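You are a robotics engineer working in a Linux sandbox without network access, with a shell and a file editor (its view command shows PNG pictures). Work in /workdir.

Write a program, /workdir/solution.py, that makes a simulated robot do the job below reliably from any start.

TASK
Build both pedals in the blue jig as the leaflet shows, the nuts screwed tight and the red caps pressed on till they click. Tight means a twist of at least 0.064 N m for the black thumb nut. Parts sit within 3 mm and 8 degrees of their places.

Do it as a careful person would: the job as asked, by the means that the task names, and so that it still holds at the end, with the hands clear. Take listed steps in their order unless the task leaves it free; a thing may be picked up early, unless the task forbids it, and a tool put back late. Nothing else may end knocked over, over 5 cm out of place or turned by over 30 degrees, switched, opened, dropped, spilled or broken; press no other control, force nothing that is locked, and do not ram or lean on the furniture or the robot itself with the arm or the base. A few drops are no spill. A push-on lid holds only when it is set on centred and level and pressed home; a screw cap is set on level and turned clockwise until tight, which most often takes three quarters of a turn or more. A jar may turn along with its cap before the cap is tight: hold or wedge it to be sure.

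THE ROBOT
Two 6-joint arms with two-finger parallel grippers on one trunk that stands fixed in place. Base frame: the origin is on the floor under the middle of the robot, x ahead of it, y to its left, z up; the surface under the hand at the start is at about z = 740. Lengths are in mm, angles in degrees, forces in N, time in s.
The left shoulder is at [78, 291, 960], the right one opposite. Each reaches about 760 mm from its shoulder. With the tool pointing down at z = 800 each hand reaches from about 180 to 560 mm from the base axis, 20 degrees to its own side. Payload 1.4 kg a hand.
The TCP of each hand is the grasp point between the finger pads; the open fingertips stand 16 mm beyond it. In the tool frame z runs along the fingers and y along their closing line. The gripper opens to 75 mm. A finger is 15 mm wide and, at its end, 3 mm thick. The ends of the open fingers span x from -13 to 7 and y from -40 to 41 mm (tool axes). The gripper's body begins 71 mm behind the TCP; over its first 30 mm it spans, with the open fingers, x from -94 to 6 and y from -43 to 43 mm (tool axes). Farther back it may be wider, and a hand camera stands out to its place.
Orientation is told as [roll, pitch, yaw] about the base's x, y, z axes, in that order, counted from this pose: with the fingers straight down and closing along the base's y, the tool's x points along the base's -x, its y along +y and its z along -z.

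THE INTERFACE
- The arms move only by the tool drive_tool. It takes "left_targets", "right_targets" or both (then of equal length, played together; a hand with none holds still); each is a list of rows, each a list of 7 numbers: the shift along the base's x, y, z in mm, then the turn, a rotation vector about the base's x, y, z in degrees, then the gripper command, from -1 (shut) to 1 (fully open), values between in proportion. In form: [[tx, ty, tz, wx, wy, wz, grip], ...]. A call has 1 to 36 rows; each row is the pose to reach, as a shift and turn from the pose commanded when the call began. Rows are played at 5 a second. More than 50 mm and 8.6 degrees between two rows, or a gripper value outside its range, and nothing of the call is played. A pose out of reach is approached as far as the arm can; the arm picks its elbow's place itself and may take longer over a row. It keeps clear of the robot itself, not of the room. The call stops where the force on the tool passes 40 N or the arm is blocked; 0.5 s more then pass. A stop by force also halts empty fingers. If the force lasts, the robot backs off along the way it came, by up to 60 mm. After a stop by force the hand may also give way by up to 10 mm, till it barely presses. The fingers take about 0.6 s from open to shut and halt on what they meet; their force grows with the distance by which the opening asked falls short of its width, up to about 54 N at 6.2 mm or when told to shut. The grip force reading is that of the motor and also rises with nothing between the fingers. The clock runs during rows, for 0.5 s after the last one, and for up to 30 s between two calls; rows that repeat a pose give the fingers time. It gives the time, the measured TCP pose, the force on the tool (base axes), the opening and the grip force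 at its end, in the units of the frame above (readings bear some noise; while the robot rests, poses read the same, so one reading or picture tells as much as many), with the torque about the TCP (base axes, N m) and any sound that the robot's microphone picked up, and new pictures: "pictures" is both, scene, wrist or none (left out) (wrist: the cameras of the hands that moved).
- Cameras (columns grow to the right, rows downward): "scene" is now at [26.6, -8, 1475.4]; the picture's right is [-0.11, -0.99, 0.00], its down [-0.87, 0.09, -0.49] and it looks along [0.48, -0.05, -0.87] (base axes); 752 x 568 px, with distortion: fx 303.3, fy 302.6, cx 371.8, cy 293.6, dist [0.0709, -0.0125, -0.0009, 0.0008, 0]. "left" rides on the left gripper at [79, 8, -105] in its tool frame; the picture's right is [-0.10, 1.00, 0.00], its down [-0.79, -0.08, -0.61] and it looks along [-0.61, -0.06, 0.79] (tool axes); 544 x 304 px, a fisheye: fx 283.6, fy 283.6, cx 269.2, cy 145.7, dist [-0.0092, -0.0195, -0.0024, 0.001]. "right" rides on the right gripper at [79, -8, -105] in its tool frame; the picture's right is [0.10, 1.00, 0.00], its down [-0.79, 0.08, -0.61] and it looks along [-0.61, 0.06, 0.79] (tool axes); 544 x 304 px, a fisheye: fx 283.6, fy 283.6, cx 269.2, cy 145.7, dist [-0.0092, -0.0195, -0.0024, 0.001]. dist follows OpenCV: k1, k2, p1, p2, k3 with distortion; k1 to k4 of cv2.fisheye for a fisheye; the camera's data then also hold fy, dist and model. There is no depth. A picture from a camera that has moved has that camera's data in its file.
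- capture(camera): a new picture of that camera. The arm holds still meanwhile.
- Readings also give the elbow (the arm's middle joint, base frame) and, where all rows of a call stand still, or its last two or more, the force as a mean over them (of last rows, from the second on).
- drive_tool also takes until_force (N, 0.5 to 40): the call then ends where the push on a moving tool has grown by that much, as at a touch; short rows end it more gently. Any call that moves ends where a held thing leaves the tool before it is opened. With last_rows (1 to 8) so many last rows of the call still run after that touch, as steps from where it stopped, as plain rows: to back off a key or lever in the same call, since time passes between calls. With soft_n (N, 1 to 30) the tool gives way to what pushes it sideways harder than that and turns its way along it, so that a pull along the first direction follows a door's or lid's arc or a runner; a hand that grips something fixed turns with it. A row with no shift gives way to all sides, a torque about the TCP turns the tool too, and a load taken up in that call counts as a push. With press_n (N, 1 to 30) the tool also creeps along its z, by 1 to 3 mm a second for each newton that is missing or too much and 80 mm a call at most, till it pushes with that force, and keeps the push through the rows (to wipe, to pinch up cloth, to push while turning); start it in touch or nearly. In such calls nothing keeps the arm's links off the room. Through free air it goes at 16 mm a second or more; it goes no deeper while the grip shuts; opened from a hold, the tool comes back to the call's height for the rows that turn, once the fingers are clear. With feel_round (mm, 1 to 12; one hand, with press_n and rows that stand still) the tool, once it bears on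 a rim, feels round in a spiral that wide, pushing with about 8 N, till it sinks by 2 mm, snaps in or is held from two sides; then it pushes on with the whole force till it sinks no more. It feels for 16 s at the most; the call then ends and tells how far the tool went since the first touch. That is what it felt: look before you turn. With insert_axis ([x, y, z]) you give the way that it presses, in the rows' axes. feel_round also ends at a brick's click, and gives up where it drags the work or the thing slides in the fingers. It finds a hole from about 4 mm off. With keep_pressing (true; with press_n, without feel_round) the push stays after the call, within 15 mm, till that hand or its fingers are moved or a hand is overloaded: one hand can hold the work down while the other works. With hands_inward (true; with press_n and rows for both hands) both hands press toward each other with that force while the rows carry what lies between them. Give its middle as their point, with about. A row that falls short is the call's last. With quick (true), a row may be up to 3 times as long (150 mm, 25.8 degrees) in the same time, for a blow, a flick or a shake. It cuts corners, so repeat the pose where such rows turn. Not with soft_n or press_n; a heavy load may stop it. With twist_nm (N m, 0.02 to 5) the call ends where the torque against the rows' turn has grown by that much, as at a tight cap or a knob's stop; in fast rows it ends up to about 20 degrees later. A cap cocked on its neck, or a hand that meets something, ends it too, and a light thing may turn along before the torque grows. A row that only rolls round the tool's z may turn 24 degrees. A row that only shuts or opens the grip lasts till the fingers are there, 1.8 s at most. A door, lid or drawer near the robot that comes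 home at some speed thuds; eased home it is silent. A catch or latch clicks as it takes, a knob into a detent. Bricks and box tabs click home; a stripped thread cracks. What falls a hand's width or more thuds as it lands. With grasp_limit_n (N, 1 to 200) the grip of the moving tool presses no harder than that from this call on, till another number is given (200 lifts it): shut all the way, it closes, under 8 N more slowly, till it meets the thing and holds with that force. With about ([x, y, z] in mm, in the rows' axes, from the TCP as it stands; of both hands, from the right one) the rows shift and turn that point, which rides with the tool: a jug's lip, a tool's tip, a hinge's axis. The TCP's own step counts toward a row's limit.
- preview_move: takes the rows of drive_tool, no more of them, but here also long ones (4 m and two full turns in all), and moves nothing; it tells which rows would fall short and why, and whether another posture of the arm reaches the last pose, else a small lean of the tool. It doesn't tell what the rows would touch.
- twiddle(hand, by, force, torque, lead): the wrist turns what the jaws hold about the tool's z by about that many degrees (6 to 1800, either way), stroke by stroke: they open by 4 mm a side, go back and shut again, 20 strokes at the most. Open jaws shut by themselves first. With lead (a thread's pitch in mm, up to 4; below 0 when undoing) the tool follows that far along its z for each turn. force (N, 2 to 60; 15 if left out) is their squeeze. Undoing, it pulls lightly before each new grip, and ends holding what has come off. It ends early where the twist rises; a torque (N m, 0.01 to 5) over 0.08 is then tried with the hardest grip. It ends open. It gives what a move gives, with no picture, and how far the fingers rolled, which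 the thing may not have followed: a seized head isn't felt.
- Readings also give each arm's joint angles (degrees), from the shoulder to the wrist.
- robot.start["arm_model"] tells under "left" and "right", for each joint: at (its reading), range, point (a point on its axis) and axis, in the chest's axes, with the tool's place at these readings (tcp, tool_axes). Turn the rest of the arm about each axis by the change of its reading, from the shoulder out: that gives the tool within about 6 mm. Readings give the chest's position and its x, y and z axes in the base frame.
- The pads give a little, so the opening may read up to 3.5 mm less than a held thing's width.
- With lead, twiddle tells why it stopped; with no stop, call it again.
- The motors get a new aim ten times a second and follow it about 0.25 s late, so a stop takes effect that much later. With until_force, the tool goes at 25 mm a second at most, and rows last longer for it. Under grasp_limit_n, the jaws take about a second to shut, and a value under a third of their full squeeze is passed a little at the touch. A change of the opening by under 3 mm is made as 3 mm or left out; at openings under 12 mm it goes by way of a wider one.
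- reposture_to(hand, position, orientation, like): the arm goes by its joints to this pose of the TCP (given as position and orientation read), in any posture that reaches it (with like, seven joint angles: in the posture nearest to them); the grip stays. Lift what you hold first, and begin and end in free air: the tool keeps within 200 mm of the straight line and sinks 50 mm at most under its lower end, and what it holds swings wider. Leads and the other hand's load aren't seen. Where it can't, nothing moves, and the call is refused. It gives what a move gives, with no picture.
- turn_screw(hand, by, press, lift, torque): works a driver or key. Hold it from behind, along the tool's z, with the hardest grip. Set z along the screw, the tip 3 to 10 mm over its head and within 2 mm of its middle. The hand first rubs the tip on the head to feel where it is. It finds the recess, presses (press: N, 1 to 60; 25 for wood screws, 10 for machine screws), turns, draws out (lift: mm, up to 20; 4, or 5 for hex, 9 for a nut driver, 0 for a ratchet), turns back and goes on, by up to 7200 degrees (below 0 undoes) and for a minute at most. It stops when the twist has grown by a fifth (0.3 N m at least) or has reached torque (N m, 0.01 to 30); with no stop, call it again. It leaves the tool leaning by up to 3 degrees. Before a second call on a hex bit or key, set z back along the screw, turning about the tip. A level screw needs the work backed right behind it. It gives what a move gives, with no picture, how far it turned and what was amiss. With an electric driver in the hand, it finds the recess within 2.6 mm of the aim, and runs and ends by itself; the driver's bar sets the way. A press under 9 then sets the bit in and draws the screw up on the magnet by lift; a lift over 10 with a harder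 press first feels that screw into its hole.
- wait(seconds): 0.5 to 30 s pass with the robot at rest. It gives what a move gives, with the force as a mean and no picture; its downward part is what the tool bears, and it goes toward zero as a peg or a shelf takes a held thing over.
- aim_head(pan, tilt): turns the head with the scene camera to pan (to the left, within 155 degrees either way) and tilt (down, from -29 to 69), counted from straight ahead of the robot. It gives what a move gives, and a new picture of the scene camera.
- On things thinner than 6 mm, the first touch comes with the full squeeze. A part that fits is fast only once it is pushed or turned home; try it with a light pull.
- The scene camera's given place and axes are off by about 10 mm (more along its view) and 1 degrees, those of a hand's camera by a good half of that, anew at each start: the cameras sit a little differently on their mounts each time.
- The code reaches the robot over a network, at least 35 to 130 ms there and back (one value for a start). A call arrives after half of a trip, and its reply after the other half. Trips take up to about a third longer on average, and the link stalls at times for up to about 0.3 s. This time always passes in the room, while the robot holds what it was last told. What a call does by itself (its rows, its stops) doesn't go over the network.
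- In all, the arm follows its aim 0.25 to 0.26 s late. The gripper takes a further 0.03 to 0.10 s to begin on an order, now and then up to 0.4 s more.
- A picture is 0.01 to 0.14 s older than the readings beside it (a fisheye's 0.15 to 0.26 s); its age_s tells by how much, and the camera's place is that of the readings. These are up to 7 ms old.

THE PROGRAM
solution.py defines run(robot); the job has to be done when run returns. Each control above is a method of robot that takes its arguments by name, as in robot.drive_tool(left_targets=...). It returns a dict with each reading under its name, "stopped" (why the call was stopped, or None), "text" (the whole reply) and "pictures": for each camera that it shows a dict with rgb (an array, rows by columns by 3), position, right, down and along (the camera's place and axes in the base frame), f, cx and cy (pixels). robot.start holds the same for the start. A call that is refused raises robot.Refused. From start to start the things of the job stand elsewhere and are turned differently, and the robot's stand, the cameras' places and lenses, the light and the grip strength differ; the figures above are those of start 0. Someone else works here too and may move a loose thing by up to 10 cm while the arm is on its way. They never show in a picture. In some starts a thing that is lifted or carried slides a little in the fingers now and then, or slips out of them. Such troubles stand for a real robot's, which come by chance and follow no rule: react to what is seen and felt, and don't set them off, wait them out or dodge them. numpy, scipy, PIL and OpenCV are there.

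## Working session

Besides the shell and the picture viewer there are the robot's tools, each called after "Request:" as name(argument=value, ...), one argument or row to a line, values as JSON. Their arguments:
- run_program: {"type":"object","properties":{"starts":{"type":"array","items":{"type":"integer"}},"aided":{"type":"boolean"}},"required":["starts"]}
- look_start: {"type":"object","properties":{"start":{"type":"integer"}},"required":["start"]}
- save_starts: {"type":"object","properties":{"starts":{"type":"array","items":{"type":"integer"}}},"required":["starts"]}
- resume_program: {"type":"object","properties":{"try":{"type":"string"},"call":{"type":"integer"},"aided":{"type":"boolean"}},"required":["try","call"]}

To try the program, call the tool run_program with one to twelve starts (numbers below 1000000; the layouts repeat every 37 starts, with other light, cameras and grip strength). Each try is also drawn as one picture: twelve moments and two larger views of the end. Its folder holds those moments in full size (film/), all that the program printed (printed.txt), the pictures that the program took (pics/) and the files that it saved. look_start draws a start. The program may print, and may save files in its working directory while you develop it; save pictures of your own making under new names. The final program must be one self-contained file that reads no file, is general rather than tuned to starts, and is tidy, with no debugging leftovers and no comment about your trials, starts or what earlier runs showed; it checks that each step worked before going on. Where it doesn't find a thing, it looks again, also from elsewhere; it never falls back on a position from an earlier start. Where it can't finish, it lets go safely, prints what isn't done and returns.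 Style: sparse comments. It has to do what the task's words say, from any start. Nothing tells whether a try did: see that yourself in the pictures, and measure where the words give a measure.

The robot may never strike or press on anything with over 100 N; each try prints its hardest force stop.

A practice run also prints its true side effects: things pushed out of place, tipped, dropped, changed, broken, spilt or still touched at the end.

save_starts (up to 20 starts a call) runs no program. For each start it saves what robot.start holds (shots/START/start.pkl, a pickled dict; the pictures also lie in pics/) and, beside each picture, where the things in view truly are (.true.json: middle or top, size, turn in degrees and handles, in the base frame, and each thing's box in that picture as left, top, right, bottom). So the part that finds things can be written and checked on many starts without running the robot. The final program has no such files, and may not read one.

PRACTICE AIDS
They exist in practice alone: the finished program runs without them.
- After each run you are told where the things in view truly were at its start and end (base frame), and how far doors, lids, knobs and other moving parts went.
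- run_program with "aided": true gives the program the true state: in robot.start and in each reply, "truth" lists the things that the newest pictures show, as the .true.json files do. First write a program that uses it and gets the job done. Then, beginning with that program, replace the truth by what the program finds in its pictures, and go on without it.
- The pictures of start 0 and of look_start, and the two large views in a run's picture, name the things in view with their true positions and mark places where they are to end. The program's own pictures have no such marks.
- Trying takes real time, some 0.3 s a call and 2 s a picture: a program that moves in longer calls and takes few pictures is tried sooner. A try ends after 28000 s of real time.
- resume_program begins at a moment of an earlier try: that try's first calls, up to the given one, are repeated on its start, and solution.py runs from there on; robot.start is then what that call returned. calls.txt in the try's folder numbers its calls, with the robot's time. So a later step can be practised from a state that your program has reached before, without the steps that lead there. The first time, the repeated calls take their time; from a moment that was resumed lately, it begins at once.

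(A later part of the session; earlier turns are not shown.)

```bash
cd /workdir && cat src/d_arm.py src/f_cell.py
```

```text
DOWN = np.diag([-1.0, 1.0, -1.0])
FULL_GAP = 75.0
SPARE = 4.5  # room between an open finger and the part


class Trouble(Exception):
    """A step did not work."""
    def __init__(self, text): super().__init__(text); say('  raised:', text) #DEV


def attitude(heading, tilt):
    """Tool axes for fingers that point down, tilted toward the heading; the camera trails behind."""
    return turn(Z, heading) @ turn(Y, -tilt) @ DOWN


def spin(axis, angles, v):
    c, s = np.cos(angles)[:, None], np.sin(angles)[:, None]
    return v * c + np.cross(axis, v) * s + (v @ axis)[..., None] * axis * (1 - c)


def sweep(axis, a, b):
    return np.arctan2(np.cross(a, b) @ axis, (a * b).sum(-1) - (a @ axis) * (b @ axis))


def camera_pose(picture):
    return Pose(picture['position'], square(np.array([picture['right'], picture['down'], picture['along']]).T))


class Arm:
    """Kinematics in the base frame; joint angles are in radians."""

    def __init__(self, model, chest):
        moving = [k for k, (low, high) in enumerate(model['range']) if high > low]
        self.at, self.range = np.radians(model['at'])[moving], np.radians(model['range'])[moving]
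        self.points, self.axes = chest @ np.array(model['point'])[moving], unit(np.array(model['axis'])[moving]) @ chest.R.T
        self.tool = chest @ Pose(model['tcp'], square(np.array(model['tool_axes']).T))
        self.wrist = self.points[5] + self.axes[5] * ((self.points[4] - self.points[5]) @ self.axes[5])

    def forward(self, q):
        link, points, axes = Pose(), [], []
        for point, axis, change in zip(self.points, self.axes, q - self.at):
            points.append(link @ point)
            axes.append(link.R @ axis)
            link = link @ Pose().turned(rot(axis * change), point)
        return link @ self.tool, np.array(points), np.array(axes)

    def inverse(self, p, R):
        """Joint angles for many poses at once, and for each joint the degrees left to its limit."""
        a, P = self.axes, self.points
        G = R @ self.tool.R.T
        wrist = p + G @ (self.wrist - self.tool.p) - P[0]
        d0 = sweep(a[0], self.wrist - P[0], wrist)
        roll, side = spin(a[0], -d0, G @ a[5]), spin(a[0], -d0, G @ a[4])
        u, v = a[1] @ a[5], a[1] @ np.cross(a[4], a[5])
        d4 = np.arcsin(np.clip(roll @ a[1] * np.sign(v) / np.hypot(u, v), -1, 1)) - np.arctan(u / v)
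        pitch = sweep(a[1], spin(a[4], d4, a[5]), roll)
        d5 = sweep(a[5], a[4], spin(a[4], -d4, spin(a[1], -pitch, side)))
        span = P[0] + spin(a[0], -d0, wrist) - spin(a[1], pitch, self.wrist - P[3]) - P[1]
        upper, fore = P[2] - P[1], P[3] - P[2]
        lengths = np.linalg.norm(upper) * np.linalg.norm(fore)
        bend = np.arccos(np.clip(((span * span).sum(1) - upper @ upper - fore @ fore) / (2 * lengths), -1, 1))
        bent = sweep(a[1], upper, fore)
        d2 = np.sign(bent) * bend - bent
        d1 = sweep(a[1], upper + spin(a[1], d2, fore), span)
        q = wrap(self.at + np.c_[d0, d1, d2, pitch - d1 - d2, d4, d5] - self.range.mean(1), 2 * np.pi) + self.range.mean(1)
        room = np.degrees(np.minimum(q - self.range[:, 0], self.range[:, 1] - q))
        room[:, 2] = np.minimum(room[:, 2], np.degrees(bend) - 16)
        room[:, 0] = np.minimum(room[:, 0], (np.hypot(wrist[:, 0], wrist[:, 1]) - 90) / 3)
        return q, room

    def joints(self, pose):
        return self.inverse(pose.p[None], pose.R[None])[0][0]


class Hand:
    """One arm. A Kalman filter, fed by pictures, tells how the true pose differs from the one that the motors read."""

    SPREADS = np.r_[np.radians([1.2, 1.2, 1.2, 2, 2, 2, 0, 0.08, 0.12, 0.5, 0.5, 0, 0, 0, 0, 0.3, 0.3, 0, 0.08]),
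                    10, 10, 6, np.radians([0.5, 0.5, 1.3, 0.12, 0.12, 0.2, 0.35, 0.3, 0.25])]
    BACKLASH = np.radians(0.15)
    STIFFNESS = np.array([450, 420, 250, 45, 45, 45]) * 1000.0  # N mm per radian

    def __init__(self, cell, side):
        self.cell, self.robot, self.side = cell, cell.robot, side
        start = self.robot.start
        self.arm = Arm(start['arm_model'][side], Pose(start['chest position'], square(np.array(start['chest axes']).T)))
        self.x, self.P = np.zeros(len(self.SPREADS)), np.diag(self.SPREADS ** 2)
        self.x[18] = self.BACKLASH
        self.q, self.slack, self.parked = None, 0.0, False
        self.load, self.width = None, 0.0
        self.hear(start)
        self.sent, self.opening = self.read, FULL_GAP
        self.lens = self.mount = self.read.inv() @ camera_pose(start['pictures'][side])
        self.shapes = {}

    def hear(self, reply):
        roll, pitch, yaw = reply[self.side + '_orientation']
        self.gap, self.force = reply[self.side + '_finger_gap'], np.array(reply[self.side + '_contact_force'])
        self.cell.clicked |= any(sound in str(reply.get('heard')) for sound in ('snap', 'click'))
        self.note(Pose(reply[self.side + '_position'], turn(Z, yaw) @ turn(Y, pitch) @ turn(X, roll) @ DOWN))

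    def note(self, read):
        q = self.arm.joints(read)
        if self.q is not None:
            self.slack = float(np.clip(self.slack + (q - self.q)[0] / max(self.x[18], self.BACKLASH / 3), -1, 1))
            keep = np.ones(len(self.x))
            keep[-6:] = 0.9 * np.exp(-np.abs(q - self.q) / np.radians(12))
            self.x, self.P = self.x * keep, self.P * np.outer(keep, keep) + np.diag((1 - keep ** 2) * self.SPREADS ** 2)
        self.read, self.q = read, q

    def effects(self, q, slack):
        """How joint offsets, sag, backlash, the board's place and free play each move the tool."""
        tool, points, axes = self.arm.forward(q)
        J = np.vstack([np.cross(axes, tool.p - points).T, axes.T])
        masses = [((points[1] + points[2]) / 2, 12, 2), ((points[2] + points[3]) / 2, 10, 3), (points[3], 4, 3),
                  (points[5], 4, 5), ((points[5] + tool.p) / 2, 6, 6)]
        torque = sum(weight / 1000 * (np.cross(at - points, -Z) * axes).sum(1) * (np.arange(6) < carriers)
                     for at, weight, carriers in masses)
        return np.hstack([J, J * (torque - (0, 9, 4.5, 0.3, 0, 0)), J * np.tanh(torque / 0.1), -J[:, :1] * slack,
                          lever(tool.p - self.cell.base.p), J])

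    @property
    def pose(self):
        return self.cell.base.inv() @ self.read.moved(self.effects(self.q, self.slack) @ self.x)

    @property
    def frame(self):
        """The board's pose as this arm finds it."""
        return self.cell.base.moved(-self.x[19:25])

    @property
    def lag(self):
        return (self.read.p - self.sent.p) @ self.cell.base.R

    def doubt(self):
        H = both(self.cell.base.R.T) @ self.effects(self.q, self.slack)
        return H, H @ self.P @ H.T + spread(0.25, 0.08)

    def learn(self, pose, cov):
        H, S = self.doubt()
        K = self.P @ H.T @ np.linalg.inv(S)
        self.x = self.x + K @ pose.minus(self.pose)
        self.P = self.P - K @ (S - cov) @ K.T
        self.P = (self.P + self.P.T) / 2

    def aims(self, poses, loose):
        """The readings at which the hand truly has these poses; if loose, the base motor stands in the middle of its play."""
        slack, error, aims = self.slack, self.effects(self.q, self.slack) @ self.x, []
        link = self.q[0] - slack * self.x[18]
        for pose in poses:
            true = self.cell.base @ pose
            for k in range(3):
                q = self.arm.joints(true.moved(-error))
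                if k == 1:
                    change = q[0] - slack * self.x[18] - link
                    link += change
                    slack = 0.0 if loose else np.sign(change) if abs(change) > np.radians(0.03) else 0.6 * slack
                error = self.effects(q, slack) @ self.x
            aims.append(true.moved(-error))
        return aims

    def pressing(self, pose, force):
        """The pose to ask for so that the soft arm, held up at this pose, presses straight down with that force."""
        tool, points, axes = self.arm.forward(self.arm.joints(self.cell.base @ pose))
        J = both(self.cell.base.R.T) @ np.vstack([np.cross(axes, tool.p - points).T, axes.T])
        return pose.moved(-force * J @ (J[2] / self.STIFFNESS))

    def drive(self, poses, gap=None, pace=25.0, trim=0.0, dwell=1, loose=False, **options):
        """Goes through these true poses, `pace` mm a row. `trim` is the share of the arm's lag that is made up for."""
        self.opening = self.opening if gap is None else gap
        self.parked = False
        origin = self.sent.moved(trim * self.read.minus(self.sent))
        rows, last = [], origin
        for aim in self.aims(poses, loose) or [origin]:
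            step = aim.minus(last)
            count = int(max(np.linalg.norm(step[:3]) / pace, np.degrees(np.linalg.norm(step[3:])) / 8.4)) + 1
            rows += [last.moved(step * (k + 1) / count) for k in range(count)]
            last = aim
        rows += [last] * dwell
        grip = float(np.clip(2 * self.opening / FULL_GAP - 1, -1, 1))
        for k in range(0, len(rows), 36):
            steps = [row.minus(origin) for row in rows[k:k + 36]]
            targets = [[*map(float, np.r_[step[:3], np.degrees(step[3:])]), grip] for step in steps]
            reply = self.robot.drive_tool(**{self.side + '_targets': targets}, **options)
            self.hear(reply)
            origin = rows[k:k + 36][-1]
            self.sent = self.read if reply['stopped'] else origin
            if reply['stopped']:
                say('  STOP', reply['stopped'][:150]) #DEV
                break
        if self.load is not None:
            self.check_hold(reply)
        return reply

    def check_hold(self, reply):
        if reply['stopped']:
            self.hear(self.robot.wait(seconds=1))
        if self.gap < 0.65 * self.width:
            part = self.release()
            part.trusted = False
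            raise Trouble('the %s slipped out of the fingers' % part.kind)

    def release(self):
        part, self.load = self.load, None
        part.solids = SHAPES[part.kind]
        part.put(where(part), spread(1.5, 3))
        self.drive([], self.width + 2 * SPARE + 1, dwell=3)
        return part

    def reach(self, p, R, margin=6):
        """For poses in the board's frame: joint angles, and a cost that is endless out of reach."""
        q, room = self.arm.inverse(self.frame @ p, self.frame.R @ R)
        return q, np.where(room.min(1) > margin, np.maximum(0, 1 - room / 28) ** 2 @ (3, 3, 9, 3, 3, 3), np.inf)

    def reaches(self, pose, margin=6):
        return np.isfinite(self.reach(pose.p[None], pose.R[None], margin)[1][0])

    def shape(self, gap):
        gap = round(gap)
        if gap not in self.shapes:
            self.shapes[gap] = Bulk(hand_solids(gap, self.lens))
        return self.shapes[gap]

    def body(self):
        body = Thing('hand', hand_solids(self.gap, self.lens))
        body.hand, body.trusted = self, False
        return body

    def fingers(self):
        fingers = Thing('fingers', finger_solids(self.gap))
        fingers.hand, fingers.trusted = self, False
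        return fingers

    def view(self):
        picture = self.robot.capture(camera=self.side)['pictures'][self.side]
        view = View(picture, self.pose, self.mount, self.doubt()[1], self)
        view.riders = [self.fingers()]
        return view

    def calibrate(self, picture):
        """Finds where the camera truly sits from the outline of the open fingers."""
        view = View(picture, Pose(), self.mount, None, self)
        fingers = self.fingers()
        fingers.cov, fingers.trusted = spread(5, 0.35), True
        backdrop = Thing('backdrop', [box((-3000, 3000), (-3000, 3000), (60, 70), OTHER, False)])
        search(view, [fingers, backdrop], fingers, bright=True)
        found = fit([view], [fingers], [fingers], reaches=(5, 3, 2, 2), start=[Pose()], noise=0.4)
        if found > 0.5:
            self.mount = fingers.pose.inv() @ self.mount
        return found


class Cell:
    """The workplace as the robot knows it."""

    def __init__(self, robot):
        self.robot, self.mishaps = robot, (Trouble, robot.Refused, ValueError)
        self.base, self.clicked = Pose((350, 0, TABLE_HEIGHT + THICKNESS)), False
        self.hands = [Hand(self, side) for side in ('left', 'right')]
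        self.board = Thing('board', board_solids())
        self.bench, self.shelf = Thing('bench', bench_solids()), Thing('shelf', [box((-150, 146), (-480, 480), (800, 841), FINGER, False)])
        shoulders = [Turned([(0, 840), (72, 840), (72, 1100), (0, 1100)], FINGER, hand.arm.points[0]) for hand in self.hands]
        self.trunk = Thing('trunk', [box((-150, 167), (-500, 500), (779, 862), FINGER)] + shoulders)
        self.parts = [Part(kind, place) for kind, place in HOMES] + [Part(kind) for kind in STRAYS for _ in range(2)]
        self.adrift = True
        self.settle(self.base)
        for hand in self.hands:
            hand.calibrate(robot.start['pictures'][hand.side])

    def settle(self, base):
        self.base = base
        self.shelf.pose = self.trunk.pose = base.inv()

    def scene(self):
        return [self.board] + [part for part in self.parts if part.trusted]

    def obstacles(self, *but):
        """What stands about; a part that is not found yet could be anywhere."""
        hazes = {min(part.skin[:, 2].max() + 10, 90) for part in self.parts if not part.trusted}
        standing = [thing for thing in self.scene() if thing not in but and thing.hand is None]
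        return [self.bench, self.trunk] + standing + [Thing('haze', [box(*AREA.T, (0, top), OTHER)]) for top in sorted(hazes)[-1:]]

    def park(self, hand):
        if not hand.parked:
            side = np.sign(hand.arm.points[0, 1])
            place = 270, side * min(390, 480 + side * self.base.p[1]), TABLE_HEIGHT + 260
            self.move(hand, hand.frame.inv() @ Pose(place, attitude(10 * side, 5)), FULL_GAP)
            hand.parked = True

    def travel(self, hand, goal, gap=None):
        self.park(next(other for other in self.hands if other is not hand))
        self.move(hand, goal, gap)

    def move(self, hand, goal, gap=None):
        """Takes a hand through free air to a pose; the fingers go to `gap` on the way."""
        bulk = hand.shape(hand.opening if hand.load is None else max(hand.gap, 0))
        if hand.load is not None:
            bulk, gap = bulk.carrying(hand.load, hand.load.pose), None
        elif gap is not None:
            bulk = Bulk(bulk.blocks + hand.shape(gap).blocks) if abs(gap - hand.opening) > 1 else bulk
        room = Room(self.obstacles())
        if gap is not None and room.clearance(hand.pose, bulk) < 2:
            self.move(hand, goal)
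            reply = hand.drive([goal], gap, dwell=3)
        else:
            reply = hand.drive(free_path(hand, goal, room, bulk), gap, pace=30)
        if not reply['stopped'] and 4.5 < np.linalg.norm(hand.lag) < 40:
            reply = hand.drive([goal], trim=0.7)
        if reply['stopped'] or np.linalg.norm(hand.pose.p - goal.p) > 15:
            raise Trouble('the %s hand did not get through: %s' % (hand.side, reply['stopped']))

    def look(self, hand, *free, learn=True):
        """Takes a picture, and corrects from it the hand's pose and those of the given things."""
        view, scene = hand.view(), self.scene()
        items = [view, *free]
        expected, poses, cov = view.pose, [item.pose for item in items], view.cov
        start, results = [expected] + [thing.rest for thing in free], []

        def match(reaches):
            share = fit([view], scene, items, reaches=reaches, start=start)
            return self.board.found if self.board.shown > 40 else share + 0.1

        for widen in (0, 1):
            view.cov = cov + widen * spread(8, 1.5) + (not learn) * spread(1, 0.3)
            restore(items, poses)
            if np.sqrt(np.trace(view.cov[:3, :3])) > 3.5:
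                search(view, scene + view.riders, view, only=[thing for thing in scene if thing.hand is None])
            balance(view, scene)
            quality = match((6, 3, 2))
            results.append((quality - 0.1 * widen, [item.pose for item in items]))
            if quality > 0.65:
                break
        if widen and results[0][0] > results[1][0]:
            view.cov, widen = cov, 0
            restore(items, results[0][1])
            quality = match((2,))
        note('look', hand, view, expected, quality, free, poses[1:]) #DEV
        view.good = quality > 0.48 and len(view.miss) > 25
        if not view.good:
            restore(items, poses)
            if self.board.shown > 150 and quality < 0.3:
                self.adrift = True
                raise Trouble('the board is not where it was')
        elif learn:
            hand.P[19:22, 19:22] += widen * 25 * np.eye(3)
            hand.learn(view.pose, view.fitted + spread(0.2, 0.06) / 2)
            for part in scene[1:]:
                if part.shown > 25 and part.hand is None and not part.done:
                    part.misses = part.misses + 1 if part.found < 0.1 else 0
                    if part.misses: say('    missing?', part.kind, f1(part.pose.p), part.shown, '%.2f' % part.found, part.misses) #DEV
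        return view


def restore(items, poses):
    for item, pose in zip(items, poses):
        item.pose = pose
```

```bash
cd /workdir && cat src/h_work.py src/z_run.py
```

```text
SQUEEZE = {'seal': 14, 'cap': 22, 'body': 42}
GRIP_FORCE = 30
GIVE = {'seal': 7}  # how far a part squashes between the fingertips
HOPS = [(0, 0, 0), (0.7, 0, 0), (-0.7, 0, 0), (0, 0.6, 3), (0, -0.6, -3), (1.4, 0, 0), (-1.4, 0, 0), (0.7, 0.6, -5), (-0.7, -0.6, 5),
        (2.2, 0, 0), (-2.2, 0, 0)]  # away from the shoulder, across, turn
SPOTS = [(50, 0)] + [(x, s * y) for x, y in ((55, 70), (55, 125), (45, 190), (45, 250), (150, 168), (175, 265)) for s in (1, -1)]


def ground_axes(hand):
    """Level directions away from the shoulder and across."""
    away = unit((hand.pose.p - hand.cell.base.local(hand.arm.points[0])) * (1, 1, 0))
    return np.array([away, np.cross(Z, away)])


def follow(cell, view, part):
    """Where the held part no longer shows as expected, finds how it has slid in the fingers."""
    pose, rest, cov, shown, pads = part.pose, part.rest, part.cov, max(part.shown, 10), Z * 7
    best, slid, change = max(part.found + 0.13, 0.55), None, part.imprint.change(view, part)
    part.cov = hinged(pads - pose.p, (3, 0.3, 3), (1.5, 8, 3))
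    for slide, degrees in itertools.product((0, 4, -4, 8, 13), (0, 10, -10)):
        part.pose = pose.turned(turn(Y, degrees), pads).shifted(-view.pose.R[2] * slide)
        fit([view], cell.scene(), [part], only=[part], reaches=(8, 5, 3, 2))
        score = part.found * min(1, part.shown / shown) - 2.5 * max(0, part.imprint.change(view, part) - change)
        if score > best:
            best, slid = score, part.pose
    if slid: say('    SLID', f6(slid.minus(pose)), '%.2f' % best) #DEV
    part.pose, part.rest, part.cov = slid or pose, slid or rest, cov


def watch(cell, hand, *free, learn=True):
    """A look that also keeps track of what the hand holds."""
    view = cell.look(hand, *free, learn=learn)
    if learn and hand.load is not None and hand.load.found < 0.75:
        follow(cell, view, hand.load)
    for thing in free[:1] * learn:
        thing.imprint = Imprint(view, cell.scene(), thing)
    return view


def line_up(cell, hand, goal, free, tolerance, tries=4):
    """Looks and corrects till the tool stands at goal(). Only the way across is trimmed finely: the arm does not hold the others."""
    for k in range(tries):
        watch(cell, hand, *free)
        miss = hand.pose.minus(goal())
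        away, across = ground_axes(hand) @ miss[:3]
        say('    miss %.1f %.1f %.1f' % (away, across, miss[2]), f1(np.degrees(miss[3:])), st(hand)) #DEV
        near = abs(across) < tolerance and abs(away) < tolerance + 1.2 and abs(miss[2]) < 2.6
        if near and np.degrees(np.linalg.norm(miss[3:5])) < 1.5 and abs(np.degrees(miss[5])) < 3 or k == tries - 1:
            break
        if not hand.reaches(goal(), 0) or hand.drive([goal()], pace=1.2 if np.linalg.norm(miss[:3]) < 5 else 4, trim=0.25)['stopped']:
            raise Trouble('the %s hand cannot line up' % hand.side)


def pick(cell, part, leg):
    hand, grip = leg.hand, leg.grip
    part.put(leg.source, part.cov)
    say('pick', part.kind, f1(part.pose.p), show(leg), stamp(cell)) #DEV

    def goal():
        return (part.pose @ grip.pose).shifted(Z * (2.5 if grip.shallow else -0.7))

    cell.travel(hand, goal().shifted(leg.approach), grip.opening)
    cell.look(hand, part)
    if part.shown > 10 and part.found < 0.22:
        part.trusted = False
        raise Trouble('the %s is not where it was' % part.kind)
    hand.drive([goal().shifted(leg.approach * share) for share in (0.85, 0)], pace=7, dwell=2)
    line_up(cell, hand, goal, [part], 1.0, 3)
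    if np.linalg.norm(hand.pose.p - goal().p) < 5:
        if grip.shallow:
            hand.drive([goal().shifted(-Z * 5)], pace=1.5, dwell=2, trim=0.25, loose=True)
            say('  floor', f6(hand.pose.minus(part.pose @ grip.pose)), st(hand)) #DEV
        hand.drive([hand.pose], 0, dwell=6, loose=True, grasp_limit_n=SQUEEZE.get(part.kind, GRIP_FORCE))
        say('  shut', st(hand)) #DEV
    if not -GIVE.get(part.kind, 4) < hand.gap - grip.width < 1.5:
        part.trusted = False
        hand.drive([], grip.opening, dwell=3)
        hand.drive([hand.pose.shifted(leg.approach)], pace=7)
        raise Trouble('the fingers did not get the %s' % part.kind)
    pose = hand.pose.inv() @ part.pose
    pose = pose.shifted(-Y * (pose @ grip.point)[1])
    part.put(pose, hinged(pose.R @ grip.point, (0.6, 0.3, 0.6), (1, 2, 1.5)), hand)
    part.solids, part.waiting = SHADED.get(part.kind, part.solids), False
    hand.load, hand.width = part, hand.gap
    hand.drive([hand.pose.shifted(Z * part.rise)], pace=7, loose=True)
    watch(cell, hand, part)
    part.rest = part.pose


def tool_for(part, target, like):
    """The tool's pose that brings the held part to the target; a round part keeps the hand as near to `like` as it can."""
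    if part.kind in SYMMETRY:
        return target @ part.pose.inv()
    R = swing(like.R @ part.pose.axis, target.axis) @ like.R
    return Pose(target.p - R @ part.pose.p, R)


def spots_for(part, room, rests, waiting=False):
    """Free places on the board. A part that is to wait there must not stand in front of the jig."""
    shape, points, stops = Silhouette(part.kind, [], []), room.points[room.points[:, 2] > 1], []
    for place, (cost, rest) in itertools.product(SPOTS, enumerate(rests)):
        ready = part.kind not in STRAYS or rest[2, 2] > 0.9 and (not waiting or part.kind == 'cap' or place[0] > 100)
        cost += 10 * sum(np.linalg.norm(place - other[:2]) < 70 for other in part.shunned)
        for yaw in range(0, SYMMETRY.get(part.kind, 1) if abs(rest[2, 2]) > 0.9 else 360, 30):
            pose = shape.resting(place, turn(Z, yaw) @ rest, 0)
            near = pose.local(points)
            near = near[np.linalg.norm(near - shape.middle, axis=1) < shape.radius + 12]
            if not len(near) or min(solid.distance(near).min() for solid in part.solids) > 9:
                stops.append(Stop(pose, 10, range(7 if part.kind in RINGS else 1), cost, ready))
    return stops


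def set_down(cell, part, leg):
    hand, like = leg.hand, leg.target @ leg.grip.pose
    say('set down', part.kind, f1(leg.target.p), f1(leg.target.axis), stamp(cell)) #DEV

    def tool(height):
        return tool_for(part, leg.target.shifted(Z * height), like)

    cell.travel(hand, tool(leg.drop + 18))
    line_up(cell, hand, lambda: tool(leg.drop + 12), [part], 2.5, 2)
    hand.drive([tool(leg.drop - 2.5)], pace=2.5, dwell=2, loose=True)
    say('  down', f6(where(part).minus(leg.target)), st(hand)) #DEV
    hand.release()
    part.trusted = False
    hand.drive([hand.pose.shifted(leg.retreat)], pace=7, loose=True)
    hunt(cell, part)
    part.waiting = leg.stop.ready and np.linalg.norm(part.pose.p - leg.target.p) < 15


def put_away(cell, hand):
    """Stands what the hand holds on a free spot."""
    part, tool = hand.load, hand.load.pose.inv()
    grip, room = Grip(tool @ (0.3, 0, 6), tool.R, hand.width + 1, 6, 0), Room(cell.obstacles())
    for rests in (RESTS[part.kind][:1], RESTS[part.kind]):
        for leg in Router([hand], [grip], part, room, Stop(where(part), None), spots_for(part, room, rests)).legs():
            return set_down(cell, part, leg)
    raise Trouble('there is no place for the %s' % part.kind)


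def route(cell, part, others, later=None):
    """The carries that take a part to its seat. With the room as it will be `later`, the last one begins where the part can wait."""
    room, best = Room(others), []
    ready = part.waiting if later else part.kind not in STRAYS or part.pose.axis[2] > 0.9
    start, goal = Stop(part.pose, part.rise, ready=ready), part.seat.stop(later)
    for most, rests in enumerate([(), RESTS[part.kind][:1], RESTS[part.kind]], 1):
        if ready or rests:
            spots = spots_for(part, room, rests, bool(later))
            legs = Router(cell.hands, grips_of(part.kind), part, room, start, [goal], spots).legs(most)
            best = min(best, legs, key=cost_of)
            if cost_of(best) < 8 * most:
                break
    return best


def cost_of(legs):
    return legs[0].cost if legs else np.inf


def blocker(cell, part, legs, later, busy):
    """A loose part that has to be moved before this one, if any."""
    seated = Thing(part.kind, part.solids, part.seat.home)

    def distance(other):
        return min(np.linalg.norm((other.pose.p - end.pose.p)[:2]) for end in (part, seated))

    loose = [other for other in cell.parts if other.kind in STRAYS and not other.done and not (legs and other.stuck)]
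    near = sorted((other for other in loose if other not in busy and distance(other) < 230), key=distance)
    for other in near:
        if apart(other, seated) < 3 or part.kind not in STRAYS and apart(other, part) < 3:
            return other
    if cost_of(legs) > 7 * len(legs):
        for other in near:
            if cost_of(route(cell, part, cell.obstacles(part, other), later)) < cost_of(legs) - 4:
                return other
    if near and not legs and route(cell, part, cell.obstacles(part, *near), later):
        return near[0]


def bring(cell, part, later=None, busy=()):
    """Clears the way and sets the part down as often as needed till one carry takes it to its seat; gives that carry."""
    busy = [*busy, part]
    for _ in range(6):
        legs = route(cell, part, cell.obstacles(part), later)
        say('route', part.kind, ' > '.join(map(show, legs)), '%.1f' % cost_of(legs), 'to wait' * bool(later), stamp(cell)) #DEV
        if later and len(legs) == 1:
            return legs[0]
        other = blocker(cell, part, legs, later, busy)
        if other:
            say('in the way', other.kind, f1(other.pose.p)) #DEV
            other.waiting = False
            other.shunned.append(other.pose.p)
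            bring(cell, other, later=Room(outlook(cell, other)), busy=busy)
        elif len(legs) == 1:
            return legs[0]
        elif legs:
            with noted(part, legs[0]):
                pick(cell, part, legs[0])
                set_down(cell, part, legs[0])
        else:
            break
    part.trusted, part.stuck = False, True
    raise Trouble('there is no way to carry the %s' % part.kind)


@contextlib.contextmanager
def noted(part, leg):
    """Notes the hand and grip of a carry that fails, so that the next plan prefers others."""
    try:
        yield
    except Trouble:
        part.tried.append((leg.hand, leg.grip))
        raise


def outlook(cell, part):
    """The obstacles as they will stand when the part's turn comes."""
    step = list(STEPS).index
    built = [other for other in cell.parts if other is not part and step(other.kind) <= step(part.kind)]
    return cell.obstacles(part, *built) + [Thing(other.kind, other.solids, other.seat.home) for other in built]


def build(cell):
    persist(cell, allot)
    checkpoint(cell) #DEV
    for part in cell.parts:
        if part.kind in STRAYS:
            if any(other.done for other in cell.parts): break #DEV
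            with contextlib.suppress(Trouble):
                persist(cell, fetch_early, part, tries=3)
    for k, kind in enumerate(STEPS):
        parts = [part for part in cell.parts if part.kind == kind]
        for part in sorted(parts, key=lambda part: part.seat.home.p[1], reverse=k % 2 == 1):
            if part.done: continue #DEV
            persist(cell, install, part)
            checkpoint(cell) #DEV


def withdraw(cell):
    """Sets down whatever is still held, and takes the hands out of the way."""
    for hand in cell.hands:
        with contextlib.suppress(*cell.mishaps):
            if hand.load is not None:
                put_away(cell, hand)
        with contextlib.suppress(*cell.mishaps):
            if hand.load is not None:
                hand.drive([hand.pose.shifted(-Z * (hand.pose.p[2] + THICKNESS))], pace=5, until_force=6)
                hand.release()
                hand.drive([hand.pose.shifted(Z * 60)], pace=8)
    for hand in cell.hands:
        with contextlib.suppress(*cell.mishaps):
            cell.park(hand)


def run(robot):
    robot = Counted(robot) #DEV
    cell = Cell(robot)
    if STATE: cell = resume(robot._r) #DEV
    try:
        build(cell)
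    except Trouble as trouble:
        print('Stopped:', trouble)
    finally:
        withdraw(cell)
    missing = [part.kind for part in cell.parts if not part.done]
    print('Not fitted: ' + ', '.join(missing) if missing else 'Both pedals are built.')
    say('END', missing, stamp(cell)) #DEV
```

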